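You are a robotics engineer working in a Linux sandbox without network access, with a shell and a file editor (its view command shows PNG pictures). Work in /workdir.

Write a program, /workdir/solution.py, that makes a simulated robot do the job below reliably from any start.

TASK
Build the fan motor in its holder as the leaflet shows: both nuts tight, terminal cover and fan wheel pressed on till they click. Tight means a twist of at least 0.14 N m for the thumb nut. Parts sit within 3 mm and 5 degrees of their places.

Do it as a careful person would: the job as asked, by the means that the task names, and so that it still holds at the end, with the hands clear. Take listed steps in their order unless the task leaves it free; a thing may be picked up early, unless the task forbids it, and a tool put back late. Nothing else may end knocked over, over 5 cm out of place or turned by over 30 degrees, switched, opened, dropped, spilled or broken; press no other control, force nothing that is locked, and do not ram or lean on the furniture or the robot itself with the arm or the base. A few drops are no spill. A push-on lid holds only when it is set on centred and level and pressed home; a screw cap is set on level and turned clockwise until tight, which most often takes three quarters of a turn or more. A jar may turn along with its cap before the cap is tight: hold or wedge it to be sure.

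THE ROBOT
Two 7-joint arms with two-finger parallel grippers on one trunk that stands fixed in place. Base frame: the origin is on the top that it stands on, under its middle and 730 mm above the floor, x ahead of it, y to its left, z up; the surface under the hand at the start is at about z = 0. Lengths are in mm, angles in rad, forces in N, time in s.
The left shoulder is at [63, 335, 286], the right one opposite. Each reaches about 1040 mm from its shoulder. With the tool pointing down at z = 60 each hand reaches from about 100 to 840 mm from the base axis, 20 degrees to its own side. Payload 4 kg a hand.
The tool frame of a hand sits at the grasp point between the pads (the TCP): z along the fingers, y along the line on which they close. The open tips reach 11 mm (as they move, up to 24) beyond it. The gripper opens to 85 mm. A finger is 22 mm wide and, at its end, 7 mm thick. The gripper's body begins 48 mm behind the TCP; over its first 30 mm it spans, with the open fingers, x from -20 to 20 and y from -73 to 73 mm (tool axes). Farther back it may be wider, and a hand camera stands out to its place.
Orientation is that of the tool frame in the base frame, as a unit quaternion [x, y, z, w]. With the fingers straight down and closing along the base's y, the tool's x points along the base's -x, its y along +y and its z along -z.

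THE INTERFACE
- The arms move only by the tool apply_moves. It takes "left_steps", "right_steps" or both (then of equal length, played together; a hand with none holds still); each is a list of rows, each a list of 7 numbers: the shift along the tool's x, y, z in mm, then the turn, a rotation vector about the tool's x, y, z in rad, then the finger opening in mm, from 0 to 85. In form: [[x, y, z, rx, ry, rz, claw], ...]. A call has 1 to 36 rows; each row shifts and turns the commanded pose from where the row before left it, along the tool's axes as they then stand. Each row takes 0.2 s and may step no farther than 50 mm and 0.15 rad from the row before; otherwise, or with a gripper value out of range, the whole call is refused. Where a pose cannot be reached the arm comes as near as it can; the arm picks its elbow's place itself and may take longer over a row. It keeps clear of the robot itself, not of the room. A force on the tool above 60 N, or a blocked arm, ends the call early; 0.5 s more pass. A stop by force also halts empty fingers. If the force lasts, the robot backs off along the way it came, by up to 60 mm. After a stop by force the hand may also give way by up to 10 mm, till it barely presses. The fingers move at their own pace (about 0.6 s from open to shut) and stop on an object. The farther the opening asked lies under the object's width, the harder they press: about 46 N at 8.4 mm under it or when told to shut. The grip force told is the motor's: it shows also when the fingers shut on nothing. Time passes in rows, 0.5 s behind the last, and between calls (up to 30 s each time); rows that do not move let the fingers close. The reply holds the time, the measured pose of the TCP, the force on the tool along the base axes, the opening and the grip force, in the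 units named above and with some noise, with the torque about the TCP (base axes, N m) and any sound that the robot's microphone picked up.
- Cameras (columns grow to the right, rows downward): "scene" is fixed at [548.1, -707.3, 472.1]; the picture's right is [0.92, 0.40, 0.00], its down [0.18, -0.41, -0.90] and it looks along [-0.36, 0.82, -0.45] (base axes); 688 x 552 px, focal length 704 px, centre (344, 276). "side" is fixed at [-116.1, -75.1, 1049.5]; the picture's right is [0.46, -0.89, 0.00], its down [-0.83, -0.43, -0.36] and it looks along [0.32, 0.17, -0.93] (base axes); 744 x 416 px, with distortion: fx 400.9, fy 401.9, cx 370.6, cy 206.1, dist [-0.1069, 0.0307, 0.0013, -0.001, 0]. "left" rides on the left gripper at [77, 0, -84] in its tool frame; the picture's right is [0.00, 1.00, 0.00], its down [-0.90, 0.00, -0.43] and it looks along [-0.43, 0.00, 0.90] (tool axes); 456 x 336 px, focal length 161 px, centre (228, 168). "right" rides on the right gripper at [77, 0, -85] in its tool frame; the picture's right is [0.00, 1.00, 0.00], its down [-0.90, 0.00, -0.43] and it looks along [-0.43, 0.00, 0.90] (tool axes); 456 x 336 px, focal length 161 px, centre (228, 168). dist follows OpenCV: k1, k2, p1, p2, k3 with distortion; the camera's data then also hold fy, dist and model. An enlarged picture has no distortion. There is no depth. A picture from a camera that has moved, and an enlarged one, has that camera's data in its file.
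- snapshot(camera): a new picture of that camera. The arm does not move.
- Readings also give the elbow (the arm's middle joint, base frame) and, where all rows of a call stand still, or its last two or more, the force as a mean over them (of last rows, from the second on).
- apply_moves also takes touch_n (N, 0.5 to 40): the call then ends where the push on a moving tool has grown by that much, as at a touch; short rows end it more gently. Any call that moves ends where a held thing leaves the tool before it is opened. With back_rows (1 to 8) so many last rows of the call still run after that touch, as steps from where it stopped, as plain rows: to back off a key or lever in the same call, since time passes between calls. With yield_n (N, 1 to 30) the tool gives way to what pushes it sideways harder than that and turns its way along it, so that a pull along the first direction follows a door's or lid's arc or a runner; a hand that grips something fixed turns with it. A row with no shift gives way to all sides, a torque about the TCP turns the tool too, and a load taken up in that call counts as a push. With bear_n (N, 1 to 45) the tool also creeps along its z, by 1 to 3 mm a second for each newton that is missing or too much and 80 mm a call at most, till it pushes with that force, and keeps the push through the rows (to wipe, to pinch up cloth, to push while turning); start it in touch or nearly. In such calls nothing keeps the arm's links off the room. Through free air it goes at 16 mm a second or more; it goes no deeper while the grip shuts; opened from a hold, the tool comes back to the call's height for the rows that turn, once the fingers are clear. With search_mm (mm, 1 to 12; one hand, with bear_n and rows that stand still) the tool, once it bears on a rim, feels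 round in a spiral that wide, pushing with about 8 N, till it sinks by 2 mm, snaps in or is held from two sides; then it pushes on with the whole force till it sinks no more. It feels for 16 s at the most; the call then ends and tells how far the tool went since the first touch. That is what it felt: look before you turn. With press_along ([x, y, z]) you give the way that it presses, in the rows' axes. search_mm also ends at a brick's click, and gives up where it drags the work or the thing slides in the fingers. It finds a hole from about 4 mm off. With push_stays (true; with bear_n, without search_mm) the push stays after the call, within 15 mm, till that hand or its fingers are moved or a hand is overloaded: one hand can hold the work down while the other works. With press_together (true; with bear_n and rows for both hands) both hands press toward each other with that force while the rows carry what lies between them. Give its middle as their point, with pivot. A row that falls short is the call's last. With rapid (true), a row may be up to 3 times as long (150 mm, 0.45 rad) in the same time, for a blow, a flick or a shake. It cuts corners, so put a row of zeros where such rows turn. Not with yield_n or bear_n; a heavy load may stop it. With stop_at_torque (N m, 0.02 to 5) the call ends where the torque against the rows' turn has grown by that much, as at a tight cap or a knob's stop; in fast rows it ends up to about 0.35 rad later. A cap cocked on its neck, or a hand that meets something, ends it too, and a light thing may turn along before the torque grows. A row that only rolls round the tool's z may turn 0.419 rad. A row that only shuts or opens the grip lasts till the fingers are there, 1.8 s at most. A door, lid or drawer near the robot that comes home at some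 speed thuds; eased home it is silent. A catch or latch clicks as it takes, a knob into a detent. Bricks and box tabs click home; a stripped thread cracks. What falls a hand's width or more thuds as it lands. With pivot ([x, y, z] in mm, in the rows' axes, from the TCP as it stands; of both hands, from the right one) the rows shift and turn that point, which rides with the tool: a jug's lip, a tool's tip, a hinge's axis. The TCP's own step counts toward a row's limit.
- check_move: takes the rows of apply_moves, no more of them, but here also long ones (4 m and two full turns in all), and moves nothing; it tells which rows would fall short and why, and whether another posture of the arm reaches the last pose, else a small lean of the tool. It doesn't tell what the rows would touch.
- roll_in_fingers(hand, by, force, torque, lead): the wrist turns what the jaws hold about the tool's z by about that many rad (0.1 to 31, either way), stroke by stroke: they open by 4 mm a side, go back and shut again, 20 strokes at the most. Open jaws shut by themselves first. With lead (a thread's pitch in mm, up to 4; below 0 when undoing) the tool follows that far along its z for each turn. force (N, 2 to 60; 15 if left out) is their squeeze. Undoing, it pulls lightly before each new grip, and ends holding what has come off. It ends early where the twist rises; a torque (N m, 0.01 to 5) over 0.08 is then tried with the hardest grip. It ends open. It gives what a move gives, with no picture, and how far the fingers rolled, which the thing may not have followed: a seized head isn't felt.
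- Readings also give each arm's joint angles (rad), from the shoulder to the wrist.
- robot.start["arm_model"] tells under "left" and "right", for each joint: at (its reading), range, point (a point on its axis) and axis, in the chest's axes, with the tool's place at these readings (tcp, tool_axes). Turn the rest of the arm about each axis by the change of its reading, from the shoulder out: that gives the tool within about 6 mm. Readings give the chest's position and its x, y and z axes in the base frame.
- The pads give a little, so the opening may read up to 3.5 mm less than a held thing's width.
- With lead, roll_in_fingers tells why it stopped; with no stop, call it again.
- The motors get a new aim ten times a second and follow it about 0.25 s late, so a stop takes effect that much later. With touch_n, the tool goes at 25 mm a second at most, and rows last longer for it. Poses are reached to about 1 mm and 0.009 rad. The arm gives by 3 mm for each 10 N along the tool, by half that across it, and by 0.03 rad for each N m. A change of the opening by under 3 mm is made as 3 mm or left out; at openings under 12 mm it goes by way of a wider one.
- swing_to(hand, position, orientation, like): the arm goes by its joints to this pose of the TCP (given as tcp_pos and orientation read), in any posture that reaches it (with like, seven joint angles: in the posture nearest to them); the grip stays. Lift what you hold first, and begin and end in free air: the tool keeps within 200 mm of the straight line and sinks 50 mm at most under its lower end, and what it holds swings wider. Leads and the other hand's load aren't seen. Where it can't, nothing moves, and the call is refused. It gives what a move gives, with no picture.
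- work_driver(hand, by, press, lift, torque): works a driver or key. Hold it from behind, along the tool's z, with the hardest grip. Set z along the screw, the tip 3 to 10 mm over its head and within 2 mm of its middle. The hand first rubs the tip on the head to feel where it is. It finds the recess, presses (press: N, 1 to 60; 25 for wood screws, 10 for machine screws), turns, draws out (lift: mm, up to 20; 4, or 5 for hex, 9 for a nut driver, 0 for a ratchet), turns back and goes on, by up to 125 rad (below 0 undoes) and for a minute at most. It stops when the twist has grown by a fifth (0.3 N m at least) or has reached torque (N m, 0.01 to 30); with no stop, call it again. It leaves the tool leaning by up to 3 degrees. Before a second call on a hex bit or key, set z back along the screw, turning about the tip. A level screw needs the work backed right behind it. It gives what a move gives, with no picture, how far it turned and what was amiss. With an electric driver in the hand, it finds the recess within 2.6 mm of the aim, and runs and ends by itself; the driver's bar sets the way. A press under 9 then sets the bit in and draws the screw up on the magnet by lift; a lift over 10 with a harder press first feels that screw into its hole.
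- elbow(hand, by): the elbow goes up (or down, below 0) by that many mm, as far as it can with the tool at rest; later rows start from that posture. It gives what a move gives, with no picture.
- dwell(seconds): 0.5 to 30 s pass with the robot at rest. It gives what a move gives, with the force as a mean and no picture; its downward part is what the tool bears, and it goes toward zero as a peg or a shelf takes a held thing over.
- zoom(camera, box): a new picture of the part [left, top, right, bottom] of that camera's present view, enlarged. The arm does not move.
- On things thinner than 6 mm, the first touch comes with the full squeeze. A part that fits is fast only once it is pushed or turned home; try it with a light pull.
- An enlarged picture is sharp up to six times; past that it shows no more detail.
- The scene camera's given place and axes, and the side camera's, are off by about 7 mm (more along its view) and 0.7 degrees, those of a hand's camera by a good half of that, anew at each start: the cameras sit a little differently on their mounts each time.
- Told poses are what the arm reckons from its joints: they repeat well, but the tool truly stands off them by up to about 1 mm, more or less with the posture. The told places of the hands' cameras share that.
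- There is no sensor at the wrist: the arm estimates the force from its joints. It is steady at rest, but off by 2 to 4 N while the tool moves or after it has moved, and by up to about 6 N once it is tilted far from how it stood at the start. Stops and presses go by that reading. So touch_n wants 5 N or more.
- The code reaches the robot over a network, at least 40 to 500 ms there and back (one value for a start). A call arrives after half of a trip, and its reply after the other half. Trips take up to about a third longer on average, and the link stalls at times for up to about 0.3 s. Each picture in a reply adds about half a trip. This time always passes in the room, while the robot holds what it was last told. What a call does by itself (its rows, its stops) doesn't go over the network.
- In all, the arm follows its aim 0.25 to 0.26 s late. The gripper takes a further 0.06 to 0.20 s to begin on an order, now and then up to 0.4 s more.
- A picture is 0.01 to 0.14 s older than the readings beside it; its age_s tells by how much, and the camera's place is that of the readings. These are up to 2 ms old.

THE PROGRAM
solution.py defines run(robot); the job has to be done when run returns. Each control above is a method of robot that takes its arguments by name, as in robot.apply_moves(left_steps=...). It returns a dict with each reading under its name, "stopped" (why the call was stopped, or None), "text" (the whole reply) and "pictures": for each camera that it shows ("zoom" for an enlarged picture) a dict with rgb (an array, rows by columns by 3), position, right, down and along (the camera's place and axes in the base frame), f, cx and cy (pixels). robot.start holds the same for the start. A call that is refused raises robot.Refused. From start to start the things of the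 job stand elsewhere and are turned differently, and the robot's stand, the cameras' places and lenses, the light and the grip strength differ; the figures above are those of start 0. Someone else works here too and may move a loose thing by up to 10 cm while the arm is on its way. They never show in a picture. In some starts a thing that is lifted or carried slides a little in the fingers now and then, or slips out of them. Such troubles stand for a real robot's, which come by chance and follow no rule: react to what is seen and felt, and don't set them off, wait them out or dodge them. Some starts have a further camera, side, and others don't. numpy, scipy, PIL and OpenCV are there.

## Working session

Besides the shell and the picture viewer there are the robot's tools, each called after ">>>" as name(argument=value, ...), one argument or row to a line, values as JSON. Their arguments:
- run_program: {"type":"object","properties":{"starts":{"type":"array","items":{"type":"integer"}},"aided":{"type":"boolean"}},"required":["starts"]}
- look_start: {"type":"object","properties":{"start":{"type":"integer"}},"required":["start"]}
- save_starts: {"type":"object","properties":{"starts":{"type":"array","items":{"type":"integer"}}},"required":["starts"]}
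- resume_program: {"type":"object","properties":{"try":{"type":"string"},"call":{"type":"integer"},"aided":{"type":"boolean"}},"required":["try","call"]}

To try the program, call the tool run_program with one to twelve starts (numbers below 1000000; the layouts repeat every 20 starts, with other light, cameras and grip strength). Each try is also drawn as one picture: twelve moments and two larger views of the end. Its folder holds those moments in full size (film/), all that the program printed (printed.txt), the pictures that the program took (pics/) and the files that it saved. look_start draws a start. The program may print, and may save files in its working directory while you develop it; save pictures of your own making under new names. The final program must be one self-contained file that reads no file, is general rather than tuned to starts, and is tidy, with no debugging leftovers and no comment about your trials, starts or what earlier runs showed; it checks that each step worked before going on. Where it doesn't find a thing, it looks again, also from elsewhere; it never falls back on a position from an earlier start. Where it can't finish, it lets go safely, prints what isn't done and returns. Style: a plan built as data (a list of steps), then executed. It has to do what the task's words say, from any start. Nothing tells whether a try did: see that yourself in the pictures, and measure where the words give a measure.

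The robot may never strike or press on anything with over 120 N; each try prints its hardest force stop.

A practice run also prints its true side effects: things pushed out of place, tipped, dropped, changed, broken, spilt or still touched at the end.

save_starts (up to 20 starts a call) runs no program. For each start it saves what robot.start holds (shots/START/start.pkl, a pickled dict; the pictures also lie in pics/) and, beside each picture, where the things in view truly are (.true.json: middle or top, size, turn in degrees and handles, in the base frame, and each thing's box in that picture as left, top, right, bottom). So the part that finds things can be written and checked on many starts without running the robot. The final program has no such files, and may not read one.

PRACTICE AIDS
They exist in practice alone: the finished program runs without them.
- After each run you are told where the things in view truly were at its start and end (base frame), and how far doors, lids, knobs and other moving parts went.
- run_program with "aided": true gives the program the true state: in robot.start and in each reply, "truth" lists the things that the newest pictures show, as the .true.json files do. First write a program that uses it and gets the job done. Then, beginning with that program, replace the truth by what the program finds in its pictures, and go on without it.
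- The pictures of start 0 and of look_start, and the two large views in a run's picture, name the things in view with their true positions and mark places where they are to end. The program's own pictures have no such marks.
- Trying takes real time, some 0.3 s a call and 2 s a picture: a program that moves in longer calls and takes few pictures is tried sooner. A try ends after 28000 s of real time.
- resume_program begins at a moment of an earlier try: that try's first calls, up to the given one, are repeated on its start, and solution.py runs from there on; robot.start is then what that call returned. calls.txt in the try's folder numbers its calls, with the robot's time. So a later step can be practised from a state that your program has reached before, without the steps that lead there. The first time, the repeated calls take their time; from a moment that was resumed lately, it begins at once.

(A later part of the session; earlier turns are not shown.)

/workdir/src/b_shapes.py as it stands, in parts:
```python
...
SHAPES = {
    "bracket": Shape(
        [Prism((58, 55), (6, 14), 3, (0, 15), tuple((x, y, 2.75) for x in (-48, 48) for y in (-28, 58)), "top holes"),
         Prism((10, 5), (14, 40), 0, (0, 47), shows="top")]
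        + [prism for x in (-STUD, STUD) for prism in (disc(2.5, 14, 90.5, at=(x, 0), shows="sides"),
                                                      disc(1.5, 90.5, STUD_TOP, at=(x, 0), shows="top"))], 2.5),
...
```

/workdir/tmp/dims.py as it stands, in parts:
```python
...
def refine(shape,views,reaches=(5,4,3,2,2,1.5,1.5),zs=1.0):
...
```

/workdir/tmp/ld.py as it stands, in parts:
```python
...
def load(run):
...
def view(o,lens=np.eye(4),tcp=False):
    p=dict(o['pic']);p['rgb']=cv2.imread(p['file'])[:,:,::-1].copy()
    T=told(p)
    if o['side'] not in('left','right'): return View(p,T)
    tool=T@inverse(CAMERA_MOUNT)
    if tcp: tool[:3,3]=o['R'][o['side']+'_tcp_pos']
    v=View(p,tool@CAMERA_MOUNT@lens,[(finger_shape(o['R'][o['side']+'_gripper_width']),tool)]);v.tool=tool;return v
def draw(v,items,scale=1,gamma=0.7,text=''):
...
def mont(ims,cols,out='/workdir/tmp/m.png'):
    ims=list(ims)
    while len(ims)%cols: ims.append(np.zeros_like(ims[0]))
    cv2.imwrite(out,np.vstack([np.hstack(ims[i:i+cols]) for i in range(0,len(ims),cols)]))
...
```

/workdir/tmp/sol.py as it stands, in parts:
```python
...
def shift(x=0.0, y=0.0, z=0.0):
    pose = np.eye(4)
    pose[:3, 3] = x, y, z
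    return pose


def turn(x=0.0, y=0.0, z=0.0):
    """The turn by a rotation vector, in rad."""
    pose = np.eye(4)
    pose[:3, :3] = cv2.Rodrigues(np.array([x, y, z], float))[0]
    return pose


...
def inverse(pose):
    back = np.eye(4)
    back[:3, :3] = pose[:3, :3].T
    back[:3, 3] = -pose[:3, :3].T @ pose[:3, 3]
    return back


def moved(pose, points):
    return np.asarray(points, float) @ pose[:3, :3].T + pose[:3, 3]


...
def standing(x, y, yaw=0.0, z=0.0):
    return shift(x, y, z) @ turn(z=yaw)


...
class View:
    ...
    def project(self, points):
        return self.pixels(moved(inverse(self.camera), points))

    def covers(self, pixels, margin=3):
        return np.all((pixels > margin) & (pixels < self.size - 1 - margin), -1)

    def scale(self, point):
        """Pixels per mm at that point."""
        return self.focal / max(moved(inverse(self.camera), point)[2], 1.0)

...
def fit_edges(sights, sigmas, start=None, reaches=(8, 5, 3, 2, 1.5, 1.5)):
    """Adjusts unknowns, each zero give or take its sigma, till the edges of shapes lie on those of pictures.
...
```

View /workdir/start0/pics/000_scene.png

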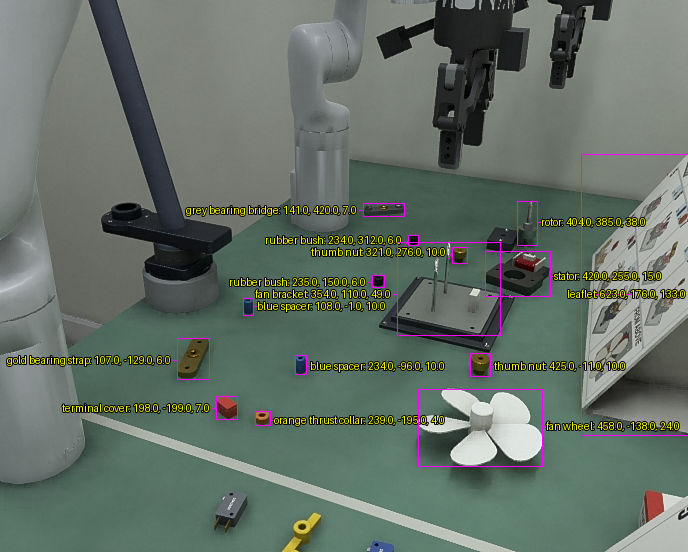

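View /workdir/tmp/m.png

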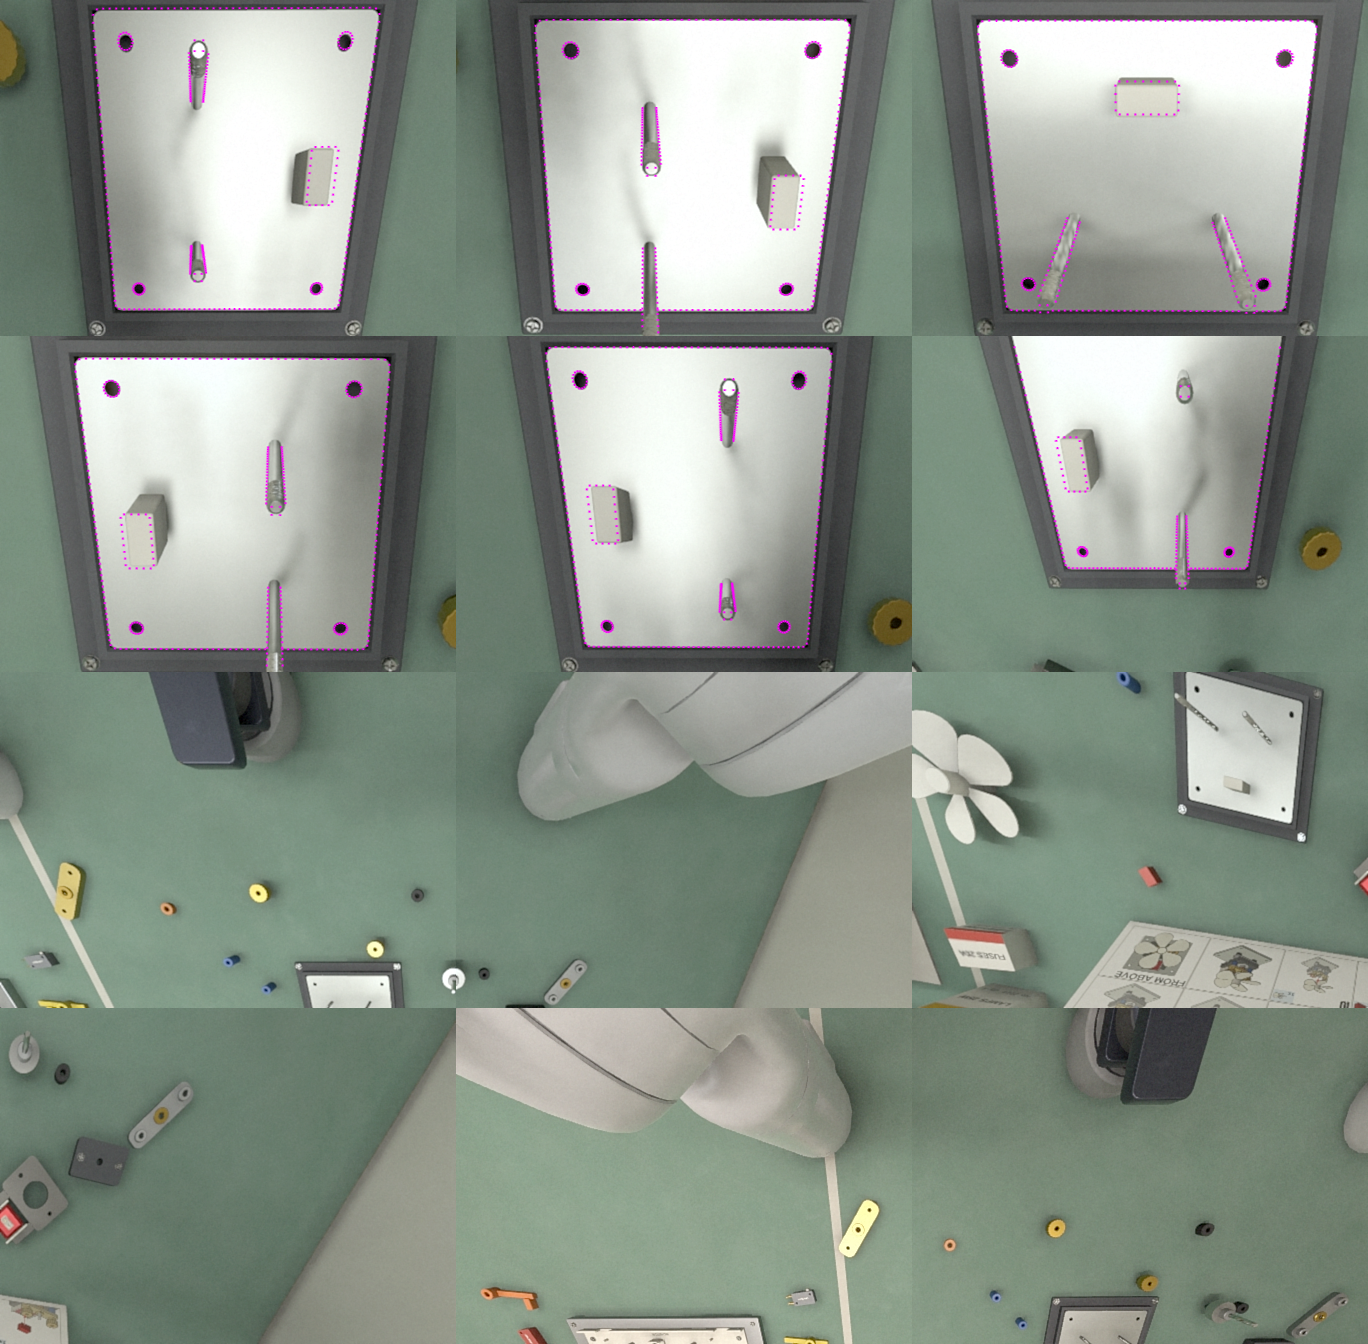

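View /workdir/tmp/leaf1.png

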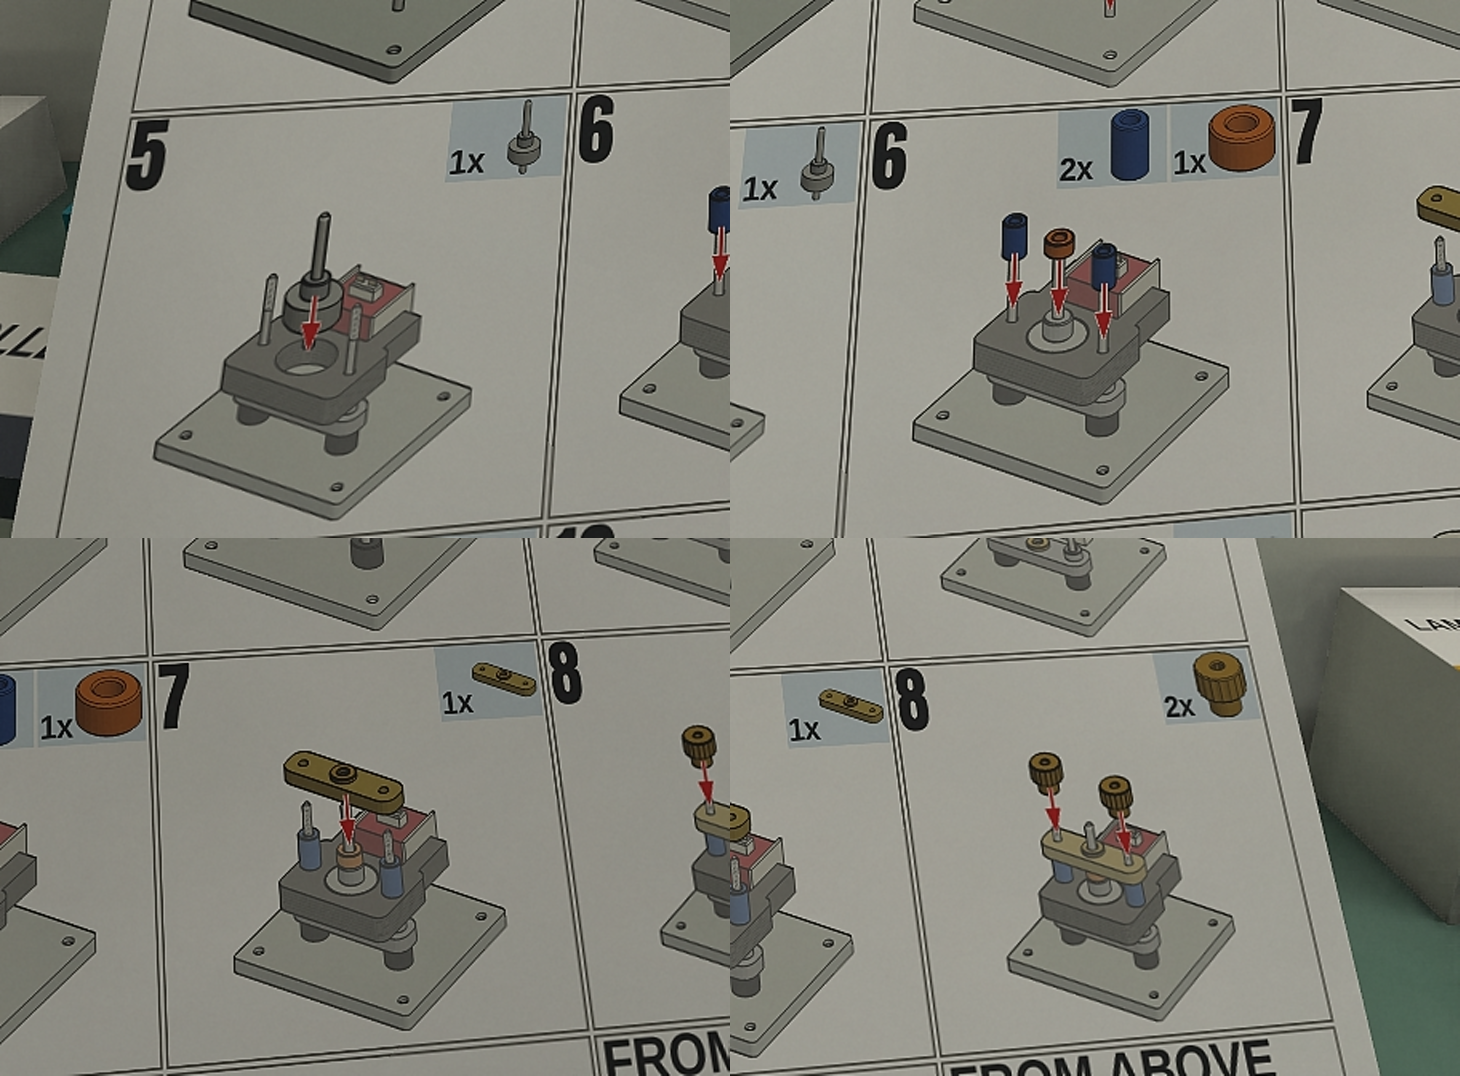

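```bash
cd /workdir/tmp && cat > parts.py <<'EOF'
from dims import *
L=pickle.load(open('lens.pkl','rb'))
def groups(kind):
    out=[]
    for (run,side),(lens,B,oo,obs) in L.items():
        G={}
        for o in obs:
            if o['tag'].startswith('part '+kind) and o['side']==side: G.setdefault(o['tag'],[]).append(o)
        for tag,os_ in G.items():
            x,y,yaw=map(float,tag.split()[2:]); P=standing(x,y,np.radians(yaw))
            if kind=='stator': P=P@shift(y=-19)
            V=[view(o,lens,True) for o in os_]
            S=SHAPES[kind]
            f=fit_edges([(v,S,(),lambda x,v=v:inverse(v.camera)@shift(*x[:3])@P@turn(z=x[3])) for v in V],[2,2,0.3,0.03],reaches=(12,8,5,3,2,1.5,1.5))
            print(kind,run,side,len(V),f.values[:3],round(np.degrees(f.values[3]),2),round(f.support,2))
            out+= [(v,shift(*f.values[:3])@P@turn(z=f.values[3])) for v in V]
    return out
if __name__=='__main__':
    ims=[]
    for kind in sys.argv[1:]:
        g=groups(kind)
        if not g: continue
        refine(SHAPES[kind],g)
        ims+=[draw(v,[(SHAPES[kind],P)]) for v,P in g[:3]]
    mont(ims,3)
EOF
python parts.py bush spacer collar nut
```

```text
bush 008_start2 left 1 [-0.24 -0.18 -0.06] 0.0 0.96
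bush 008_start4 left 1 [ 0.1  -0.18 -0.07] 0.0 0.91
bush 008_start4 right 1 [ 0.48 -0.21 -0.05] 0.0 0.94
  rim0 c[ 0.  -0.   0.5] h[7.98 7.98] d_half[-0.06 -0.03] d_c[-0.02 -0.03] dz -0.01 sup 0.76 n63
  rim1 c[ 0.  -0.  11.5] h[7.98 7.98] d_half[ 0.   -0.03] d_c[ 0.04 -0.07] dz -0.58 sup 0.68 n132
  rim2 c[ 0.   0.  11.5] h[2.75 2.75] d_half[0.03 0.04] d_c[-0.   -0.02] dz -0.51 sup 0.74 n48
  rim3 c[-0. -0. 12.] h[7.48 7.48] d_half[0.12 0.06] d_c[-0.17  0.09] dz 0.68 sup 0.54 n120
  rim4 c[ 0.  0. 12.] h[3.36 3.36] d_half[-0.05 -0.3 ] d_c[0.07 0.21] dz 0.43 sup 0.52 n60
spacer 008_start2 right 1 [ 0.45 -0.58  0.07] -0.0 0.75
spacer 008_start2 right 1 [ 0.32 -0.73  0.02] -0.0 0.82
spacer 008_start4 left 1 [ 0.53 -0.63  0.04] -0.0 0.82
  rim0 c[-0.  -0.   0.5] h[5.98 5.98] d_half[0.14 0.11] d_c[ 0.07 -0.09] dz -0.14 sup 0.74 n65
  rim1 c[-0.  -0.  18.5] h[5.98 5.98] d_half[0.22 0.2 ] d_c[ 0.02 -0.06] dz -0.05 sup 0.68 n120
  rim2 c[ 0.   0.  18.5] h[2.77 2.77] d_half[-0.02 -0.02] d_c[-0.01 -0.04] dz -0.05 sup 0.83 n60
  rim3 c[ 0.  0. 19.] h[5.48 5.48] d_half[0.18 0.14] d_c[ 0.04 -0.09] dz 0.30 sup 0.53 n108
  rim4 c[ 0.  0. 19.] h[3.37 3.37] d_half[-0.06 -0.36] d_c[0.06 0.24] dz 0.38 sup 0.54 n72
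collar 008_start4 right 1 [ 0.34  0.01 -0.05] 0.0 0.87
  rim0 c[-0.  -0.   0.5] h[7.48 7.48] d_half[-0.02 -0.  ] d_c[0.04 0.07] dz 0.09 sup 0.79 n22
  rim1 c[-0.  -0.   7.5] h[7.48 7.48] d_half[-0.04 -0.05] d_c[ 0.05 -0.05] dz -0.09 sup 0.81 n40
  rim2 c[0.  0.  7.5] h[3.21 3.21] d_half[0.04 0.09] d_c[ 0.04 -0.05] dz -0.08 sup 0.90 n20
  rim3 c[-0. -0.  8.] h[6.98 6.98] d_half[ 0.04 -0.07] d_c[-0.15  0.01] dz 0.04 sup 0.46 n40
  rim4 c[0. 0. 8.] h[3.82 3.82] d_half[ 0.08 -0.06] d_c[0.02 0.04] dz 0.05 sup 0.64 n24
nut 008_start2 left 1 [-0.5   0.14 -0.01] 0.0 0.78
nut 008_start2 right 3 [-0.06  0.23  0.04] 0.0 0.7
nut 008_start4 left 1 [-0.15 -0.92 -0.  ] 0.0 0.82
nut 008_start4 right 3 [ 0.41  0.51 -0.61] 0.0 0.72
  rim0 c[-0. -0.  0.] h[6.98 6.98] d_half[-0.09 -0.12] d_c[-0.02 -0.01] dz 0.32 sup 0.81 n32
  rim1 c[-0. -0.  8.] h[6.98 6.98] d_half[0. 0.] d_c[0. 0.] dz 0.00 sup 0.00 n0
  rim2 c[ 0.  -0.   8.5] h[10.69 10.69] d_half[-0.09 -0.13] d_c[ 0.02 -0.01] dz 0.51 sup 0.40 n232
  rim3 c[ 0.  -0.  19.5] h[10.69 10.69] d_half[-0.07 -0.08] d_c[-0.01 -0.  ] dz -0.29 sup 0.45 n480
  rim4 c[ 0.   0.  19.5] h[2.45 2.45] d_half[0.26 0.33] d_c[-0.    0.02] dz -0.41 sup 0.61 n128
  rim5 c[ 0.  0. 20.] h[10.18 10.18] d_half[ 0.05 -0.02] d_c[-0.01 -0.01] dz 0.02 sup 0.46 n448
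  rim6 c[ 0.  0. 20.] h[3.06 3.06] d_half[0.2  0.23] d_c[-0. -0.] dz 0.06 sup 0.61 n160
```

View /workdir/tmp/m.png

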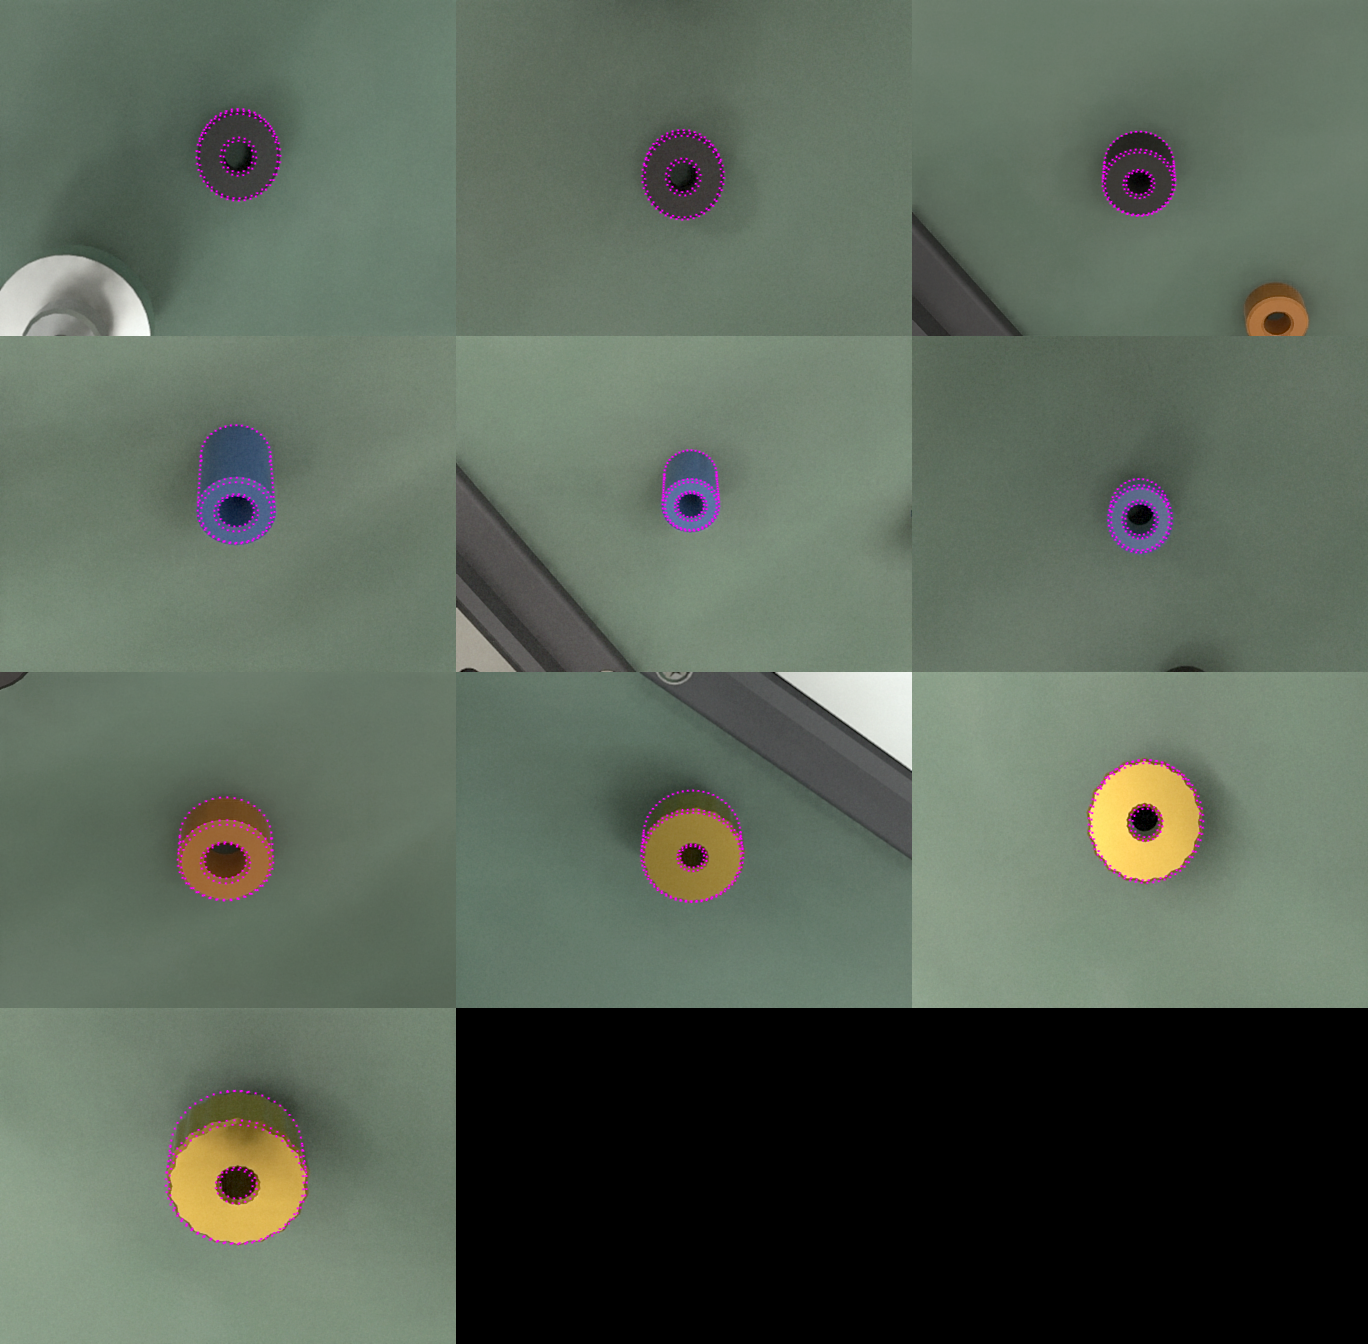

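```bash
cd /workdir/tmp && python parts.py bridge strap cover stator rotor fan; python - <<'EOF'
import pickle
from ld import *
for r in ('008_start2','008_start4'):
    d,obs=load('../runs/'+r)
    print([(o['side'][0],o['tag'][5:]) for o in obs if o['tag'].startswith('part')])
EOF
```

```text
bridge 008_start2 left 2 [ 0.52 -0.37 -0.1 ] -0.15 0.83
  rim0 c[ 0. -0.  0.] h[38. 11.] d_half[-0.28 -0.14] d_c[ 0.13 -0.03] dz -0.07 sup 0.62 n56
  rim1 c[ 0. -0.  8.] h[38. 11.] d_half[-0.1   0.09] d_c[-0.01 -0.  ] dz -0.01 sup 0.83 n229
  rim2 c[0. 0. 8.] h[7.97 7.97] d_half[-0.04  0.02] d_c[-0.05 -0.03] dz 0.99 sup 0.75 n49
  rim3 c[ 0.   0.  10.5] h[7.97 7.97] d_half[-0.08 -0.03] d_c[ 0.03 -0.03] dz -0.12 sup 0.86 n72
  rim4 c[ 0.   0.  10.5] h[3.14 3.14] d_half[-0.04  0.01] d_c[ 0.03 -0.1 ] dz -0.19 sup 0.66 n32
  rim5 c[ 0.  0. 11.] h[7.46 7.46] d_half[0.39 0.13] d_c[0.04 0.28] dz -0.63 sup 0.63 n64
  rim6 c[ 0.  0. 11.] h[3.73 3.73] d_half[-0.38  0.01] d_c[-0.23  0.02] dz 0.12 sup 0.60 n32
  rim7 c[-28.   0.   8.] h[5.96 5.96] d_half[0.11 0.08] d_c[ 0.13 -0.1 ] dz 0.55 sup 0.80 n32
  rim8 c[-28.    0.   13.5] h[5.96 5.96] d_half[-0.14  0.18] d_c[-0.24  0.01] dz -0.11 sup 0.64 n56
  rim9 c[-28.    0.   13.5] h[2.75 2.75] d_half[-0.09 -0.02] d_c[ 0.11 -0.02] dz -0.24 sup 0.83 n32
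  rim10 c[-28.   0.  14.] h[5.45 5.45] d_half[0.1  0.15] d_c[ 0.22 -0.03] dz 0.25 sup 0.67 n48
  rim11 c[-28.   0.  14.] h[3.33 3.33] d_half[-0.77 -0.06] d_c[0.22 0.03] dz -0.01 sup 0.49 n32
  rim12 c[28.  0.  8.] h[5.96 5.96] d_half[ 0.02 -0.11] d_c[-0.03 -0.1 ] dz 0.31 sup 0.46 n33
  rim13 c[28.   0.  13.5] h[5.96 5.96] d_half[-0.08  0.27] d_c[-0.23 -0.01] dz -0.13 sup 0.52 n48
  rim14 c[28.   0.  13.5] h[2.75 2.75] d_half[-0.07 -0.11] d_c[-0.    0.04] dz -0.22 sup 0.83 n32
  rim15 c[28.  0. 14.] h[5.45 5.45] d_half[0.02 0.03] d_c[-0.02  0.01] dz -0.14 sup 0.53 n41
  rim16 c[28.  0. 14.] h[3.33 3.33] d_half[-0.65 -0.69] d_c[-0.01  0.03] dz -0.70 sup 0.83 n32
cover 008_start4 right 1 [0.15 0.12 0.02] -0.48 0.54
  rim0 c[ 0. -0.  0.] h[10.5  6.5] d_half[-0.08  0.03] d_c[-0.04  0.02] dz 0.00 sup 0.78 n29
  rim1 c[ 0. -0. 14.] h[10.5  6.5] d_half[-0.42 -0.41] d_c[0.   0.15] dz -0.23 sup 0.77 n58
stator 008_start2 left 3 [-0.09 -0.27  0.11] 0.42 0.85
stator 008_start4 left 3 [-0.07 -0.26  0.5 ] 0.22 0.79
  rim0 c[ 0. -0.  0.] h[36. 25.] d_half[-0.19 -0.05] d_c[0.06 0.05] dz -0.31 sup 0.77 n95
  rim1 c[ 0. -0. 14.] h[36. 25.] d_half[-0.01  0.07] d_c[0.04 0.07] dz -0.18 sup 0.66 n603
  rim2 c[-28.   0.  14.] h[2.75 2.75] d_half[-0.07 -0.05] d_c[0.09 0.03] dz -0.18 sup 0.88 n96
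  rim3 c[28.  0. 14.] h[2.75 2.75] d_half[-0.09 -0.09] d_c[-0.    0.02] dz -0.04 sup 0.78 n96
  rim4 c[ 0.  0. 14.] h[15.57 15.57] d_half[-0.01 -0.01] d_c[0.04 0.01] dz -0.20 sup 0.85 n312
  rim5 c[ 0. 47. 27.] h[8. 4.] d_half[0.2  0.17] d_c[ 0.02 -1.05] dz 1.98 sup 0.87 n144
  rim6 c[-24.5  40.5   0. ] h[ 5.  15.5] d_half[ 0.46 -0.06] d_c[ 0.17 -0.03] dz -0.07 sup 0.65 n37
  rim7 c[-24.5  40.5  14. ] h[ 5.  15.5] d_half[ 0.29 -0.21] d_c[ 0.08 -0.29] dz -0.35 sup 0.53 n195
  rim8 c[-18.  47.  25.] h[ 1. 16.] d_half[ 0.   -0.04] d_c[ 0.1  -0.11] dz -0.26 sup 0.80 n192
  rim9 c[24.5 40.5  0. ] h[ 5.  15.5] d_half[0.2 0. ] d_c[-0.25  0.  ] dz 0.53 sup 0.72 n21
  rim10 c[24.5 40.5 14. ] h[ 5.  15.5] d_half[ 0.03 -0.21] d_c[ 0.07 -0.24] dz -0.51 sup 0.69 n178
  rim11 c[18. 47. 25.] h[ 1. 16.] d_half[ 0.   -0.08] d_c[-0.01 -0.04] dz -0.26 sup 0.78 n200
rotor 008_start2 left 3 [ 0.35  0.13 -0.63] 0.0 0.65
rotor 008_start4 left 3 [ 0.69 -0.24 -0.9 ] 0.0 0.73
  rim0 c[ 0.  0. 18.] h[14.99 14.99] d_half[ 0.03 -0.06] d_c[ 0.09 -0.  ] dz 1.40 sup 0.48 n196
  rim1 c[ 0.  0. 32.] h[14.99 14.99] d_half[0.04 0.03] d_c[0.08 0.02] dz -0.78 sup 0.83 n456
  rim2 c[-0. -0. 32.] h[7.48 7.48] d_half[-0.11 -0.13] d_c[ 0.07 -0.  ] dz 0.01 sup 0.57 n124
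  rim3 c[-0.  -0.  41.5] h[7.48 7.48] d_half[-0.08 -0.08] d_c[ 0.13 -0.  ] dz -1.12 sup 0.61 n214
  rim4 c[-0. -0. 42.] h[6.98 6.98] d_half[-0.12  0.07] d_c[-0.16 -0.07] dz 0.15 sup 0.39 n210
  rim5 c[ 0.  0. 42.] h[2.94 2.94] d_half[-0.08 -0.17] d_c[ 0.1 -0.1] dz -0.79 sup 0.68 n57
  rim6 c[-0. -0. 76.] h[1.93 1.93] d_half[0.02 0.05] d_c[ 0.13 -0.04] dz 1.01 sup 0.63 n72
fan 008_start2 right 3 [-2.07 -3.26  0.06] -0.0 0.65
fan 008_start4 right 3 [-0.8   3.28 -0.06] -0.0 0.67
  rim0 c[ 0.  0. 28.] h[10.96 10.96] d_half[-0.04  0.  ] d_c[-0.1  -0.01] dz 0.36 sup 0.36 n89
  rim1 c[ 0.  0. 47.] h[10.96 10.96] d_half[-0.16 -0.02] d_c[-0.02 -0.04] dz -0.12 sup 0.50 n216
  rim2 c[ 0.  0. 48.] h[9.95 9.95] d_half[0.83 0.94] d_c[-0.03 -0.08] dz -1.10 sup 0.51 n192
[('l', 'bush 298.0 255.0 124.0'), ('l', 'bridge 311.0 374.0 146.0'), ('l', 'bridge 311.0 374.0 146.0'), ('l', 'stator 434.0 245.0 -127.0'), ('l', 'stator 434.0 245.0 -127.0'), ('l', 'stator 434.0 245.0 -127.0'), ('l', 'rotor 297.0 211.0 -168.0'), ('l', 'rotor 297.0 211.0 -168.0'), ('l', 'rotor 297.0 211.0 -168.0'), ('l', 'nut 259.0 105.0 -149.0'), ('r', 'spacer 277.0 -99.0 -140.0'), ('r', 'spacer 318.0 -57.0 156.0'), ('r', 'nut 187.0 -34.0 25.0'), ('r', 'nut 187.0 -34.0 25.0'), ('r', 'nut 187.0 -34.0 25.0'), ('r', 'fan 449.0 -232.0 57.0'), ('r', 'fan 449.0 -232.0 57.0'), ('r', 'fan 449.0 -232.0 57.0')]
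[('l', 'spacer 249.0 325.0 -165.0'), ('l', 'bush 285.0 303.0 -173.0'), ('l', 'stator 445.0 264.0 -158.0'), ('l', 'stator 445.0 264.0 -158.0'), ('l', 'stator 445.0 264.0 -158.0'), ('l', 'rotor 402.0 446.0 -132.0'), ('l', 'rotor 402.0 446.0 -132.0'), ('l', 'rotor 402.0 446.0 -132.0'), ('l', 'nut 234.0 176.0 8.0'), ('r', 'bush 320.0 -17.0 -149.0'), ('r', 'collar 269.0 -22.0 48.0'), ('r', 'nut 147.0 -67.0 -154.0'), ('r', 'nut 147.0 -67.0 -154.0'), ('r', 'nut 147.0 -67.0 -154.0'), ('r', 'cover 206.0 -84.0 -98.0'), ('r', 'fan 396.0 -197.0 -76.0'), ('r', 'fan 396.0 -197.0 -76.0'), ('r', 'fan 396.0 -197.0 -76.0')]
```

View /workdir/tmp/m.png

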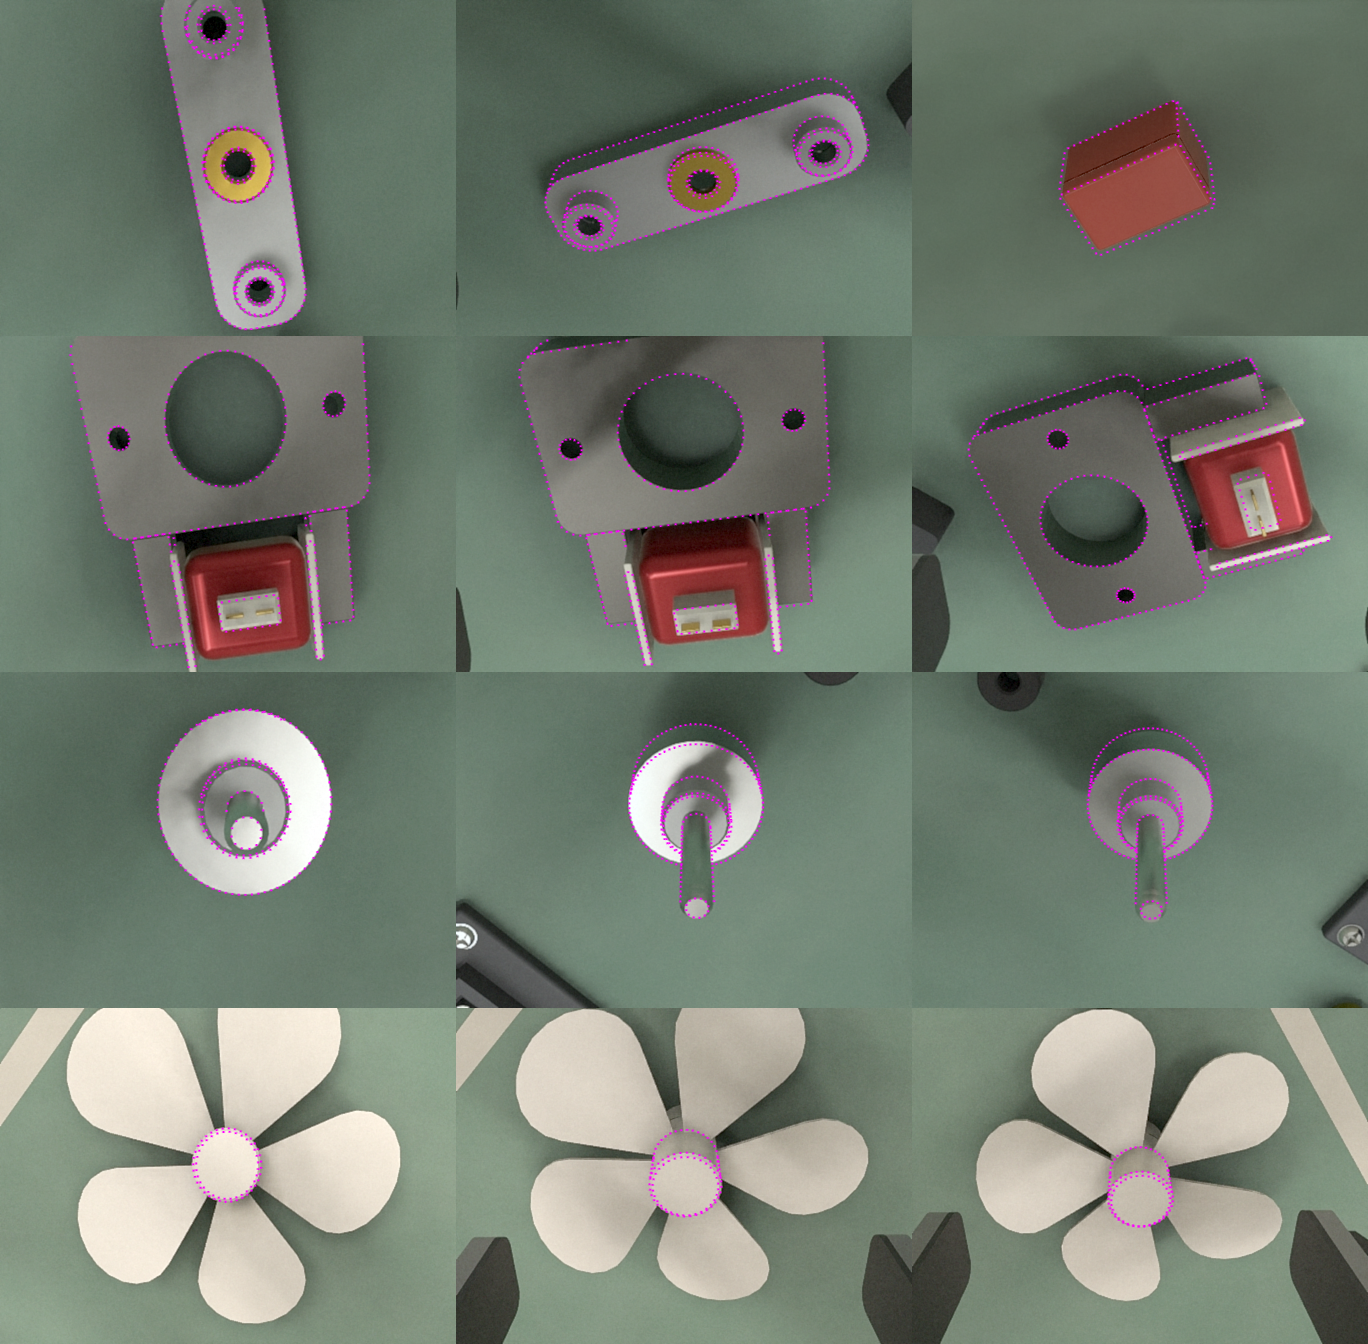

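```bash
cd /workdir/tmp && cat > fan.py <<'EOF'
from parts import *
from scipy.optimize import least_squares
g=groups('fan')
# silhouette points of blades in every view
data=[]
for v,P in g:
    rgb=v.rgb.astype(float); m=((rgb[...,0]/(rgb[...,1]+1))>0.97)&(rgb[...,0]>130)
    lab,n=ndimage.label(m); c=v.project(moved(P,[0,0,47])).astype(int); m=lab==lab[c[1],c[0]]
    cs,_=cv2.findContours(m.astype(np.uint8),cv2.RETR_EXTERNAL,cv2.CHAIN_APPROX_NONE); c=max(cs,key=len)[:,0].astype(float)
    c=c[v.covers(c,4)]
    rays=np.c_[(c-v.centre)/v.focal,np.ones(len(c))]; T=inverse(P)@v.camera
    data.append((T[:3,3],rays@T[:3,:3].T))
def back(eye,rays,z0,phi,yaw):
    p=eye+rays*((z0-eye[2])/rays[:,2])[:,None]; k=np.round((np.arctan2(p[:,1],p[:,0])-yaw)/(2*np.pi/5))
    out=np.zeros((len(p),2))
    for kk in np.unique(k):
        F=shift(z=z0)@turn(z=yaw+kk*2*np.pi/5)@turn(x=phi); e=moved(inverse(F),eye); r=rays[k==kk]@F[:3,:3]
        out[k==kk]=(e+r*(-e[2]/r[:,2])[:,None])[:,:2]
    return out
def rad(q):
    d=q-[38,0]; return np.arctan2(d[:,1],d[:,0]),np.hypot(*d.T)
def res(x):
    Q=np.vstack([back(e-np.r_[x[4+2*(i//3):6+2*(i//3)],0],r,x[0],x[1],x[2+i//3]) for i,(e,r) in enumerate(data)])
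    a,r=rad(Q); ok=Q[:,0]>17
    kn=np.linspace(-2.75,2.75,25); A=np.maximum(0,1-np.abs(a[:,None]-kn)/(kn[1]-kn[0]))
    c=np.linalg.lstsq(A[ok].T@A[ok]+1e-6*np.eye(25),A[ok].T@r[ok],rcond=None)[0]
    res.Q=Q;res.c=np.c_[38+c*np.cos(kn),c*np.sin(kn)]
    return (A@c-r)*ok
best=None
for phi in (-.4,.4):
  for y0 in (57,57+36):
    for y1 in (-76,-76+36):
        s=least_squares(res,[28,phi,np.radians(y0-57),np.radians(y1+76),0,0,0,0],loss='soft_l1',f_scale=.5,x_scale=[1,.02,.02,.02,1,1,1,1])
        print(phi,y0,y1,round(s.cost),s.x)
        if best is None or s.cost<best.cost: best=s
res(best.x); print(res.c)
im=np.zeros((600,800,3),np.uint8)
for q in res.Q: cv2.circle(im,(int(q[0]*12),int(300-q[1]*12)),1,(255,255,255),-1)
for x in range(0,66,10): cv2.line(im,(x*12,0),(x*12,600),(0,90,0))
for y in range(-20,21,10): cv2.line(im,(0,300-y*12),(800,300-y*12),(0,90,0))
cv2.imwrite('m.png',im)
EOF
python fan.py
```

```text
fan 008_start2 right 3 [-2.07 -3.26  0.06] -0.0 0.65
fan 008_start4 right 3 [-0.8   3.28 -0.06] -0.0 0.67
-0.4 57 -76 2420 [28.87  0.29  0.04  0.04 -0.1  -0.12  0.73  0.01]
-0.4 57 -40 10113 [29.66  0.1   0.07  0.58 -0.14 -0.23  4.01 -2.82]
-0.4 93 -76 17323 [24.98 -0.    0.66  0.02 -0.05 -0.06  1.94 -1.69]
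-0.4 93 -40 16930 [26.77 -0.06  0.64  0.64 -0.09 -0.02  0.84 -0.95]
0.4 57 -76 2433 [28.29  0.29 -0.02 -0.02 -0.09 -0.13  0.63 -0.03]
0.4 57 -40 9878 [29.69  0.13  0.07  0.54 -0.12 -0.19  2.02 -0.89]
0.4 93 -76 17305 [25.05 -0.    0.66  0.01 -0.06 -0.14  1.83 -2.01]
0.4 93 -40 16912 [27.73 -0.05  0.64  0.63  0.2  -0.13  1.16 -1.58]
[[ 15.76  -9.18]
 [ 20.92 -12.22]
 [ 25.06 -14.73]
 [ 28.87 -17.05]
 [ 32.76 -19.49]
 [ 37.26 -22.16]
 [ 42.64 -23.38]
 [ 48.9  -24.09]
 [ 53.56 -20.3 ]
 [ 58.6  -16.91]
 [ 60.82 -11.26]
 [ 62.32  -5.67]
 [ 62.81   0.  ]
 [ 61.91   5.58]
 [ 61.04  11.37]
 [ 57.16  15.73]
 [ 53.72  20.5 ]
 [ 46.54  18.88]
 [ 41.95  19.9 ]
 [ 37.39  18.16]
 [ 33.59  16.4 ]
 [ 30.17  14.62]
 [ 26.66  12.9 ]
 [ 22.84  10.84]
 [ 17.4    8.51]]
```

View /workdir/tmp/m.png

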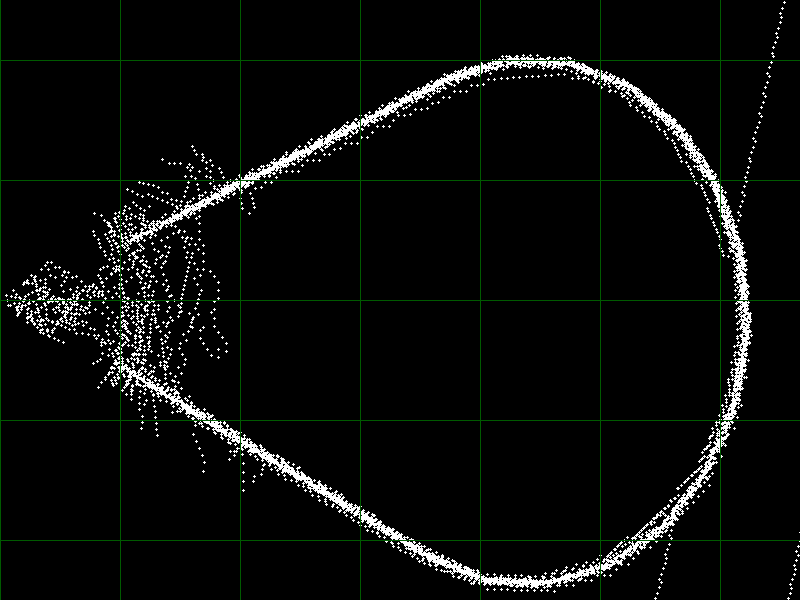

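```bash
cd /workdir/tmp && cat >> fan.py <<'EOF'
def blade(p):
    cx,a,b,w0=p; t=np.linspace(0,2*np.pi,200); pts=np.vstack([np.c_[cx+a*np.cos(t),b*np.sin(t)],[[10,w0],[10,-w0]]]).astype(np.float32)
    from scipy.spatial import ConvexHull
    return ConvexHull(pts.astype(float)).equations
def res2(x):
    Q=np.vstack([back(e-np.r_[x[4+2*(i//3):6+2*(i//3)],0],r,x[0],x[1],x[2+i//3]) for i,(e,r) in enumerate(data)])
    E=blade(x[8:]); d=(Q@E[:,:2].T+E[:,2]).max(1); return np.clip(d,-2,2)*(Q[:,0]>20)
s=least_squares(res2,np.r_[28.6,.29,0,0,0,0,.6,0,44,18,21.7,5.3],loss='soft_l1',f_scale=.3,diff_step=None,x_scale=[1,.02,.02,.02]+[1]*8)
print(s.x,s.cost,np.median(np.abs(res2(s.x)[res2(s.x)!=0])))
EOF
sed -i 's/for phi in (-.4,.4):/for phi in (.4,):/; s/for y0 in (57,57+36)/for y0 in (57,)/; s/for y1 in (-76,-76+36)/for y1 in (-76,)/' fan.py; python fan.py | tail -1
python - <<'EOF'
import sys; sys.path.insert(0,'/workdir/tmp')
import os; os.chdir('/workdir/tmp')
from parts import *
g=groups('stator'); ims=[]
for v,P in g:
    c=v.project(moved(P,[0,46,27])); s=v.scale(moved(P,[0,46,27])); k=14/s
    M=np.array([[k,0,228-k*c[0]],[0,k,168-k*c[1]]]); ims.append(cv2.warpAffine(draw(v,[]),M,(456,336),flags=cv2.INTER_CUBIC))
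g=groups('cover')
for v,P in g:
    c=v.project(moved(P,[0,0,7])); s=v.scale(moved(P,[0,0,7])); k=11/s
    M=np.array([[k,0,228-k*c[0]],[0,k,168-k*c[1]]]); ims.append(cv2.warpAffine(draw(v,[]),M,(456,336),flags=cv2.INTER_CUBIC))
l=cv2.imread('leaf2.png'); print(l.shape)
ims+=[cv2.resize(l[:l.shape[0]//2,:l.shape[1]//2],(456,336),interpolation=cv2.INTER_AREA),cv2.resize(l[:l.shape[0]//2,l.shape[1]//2:],(456,336),interpolation=cv2.INTER_AREA)]
mont(ims,3)
EOF
```

```text
[28.39  0.29  0.   -0.   -0.05 -0.13  0.11 -0.06 43.96 17.97 21.74  5.3 ] 229.69785155991315 0.15547655733311122
stator 008_start2 left 3 [-0.09 -0.27  0.11] 0.42 0.85
stator 008_start4 left 3 [-0.07 -0.26  0.5 ] 0.22 0.79
cover 008_start4 right 1 [0.15 0.12 0.02] -0.48 0.54
(1076, 1460, 3)
```

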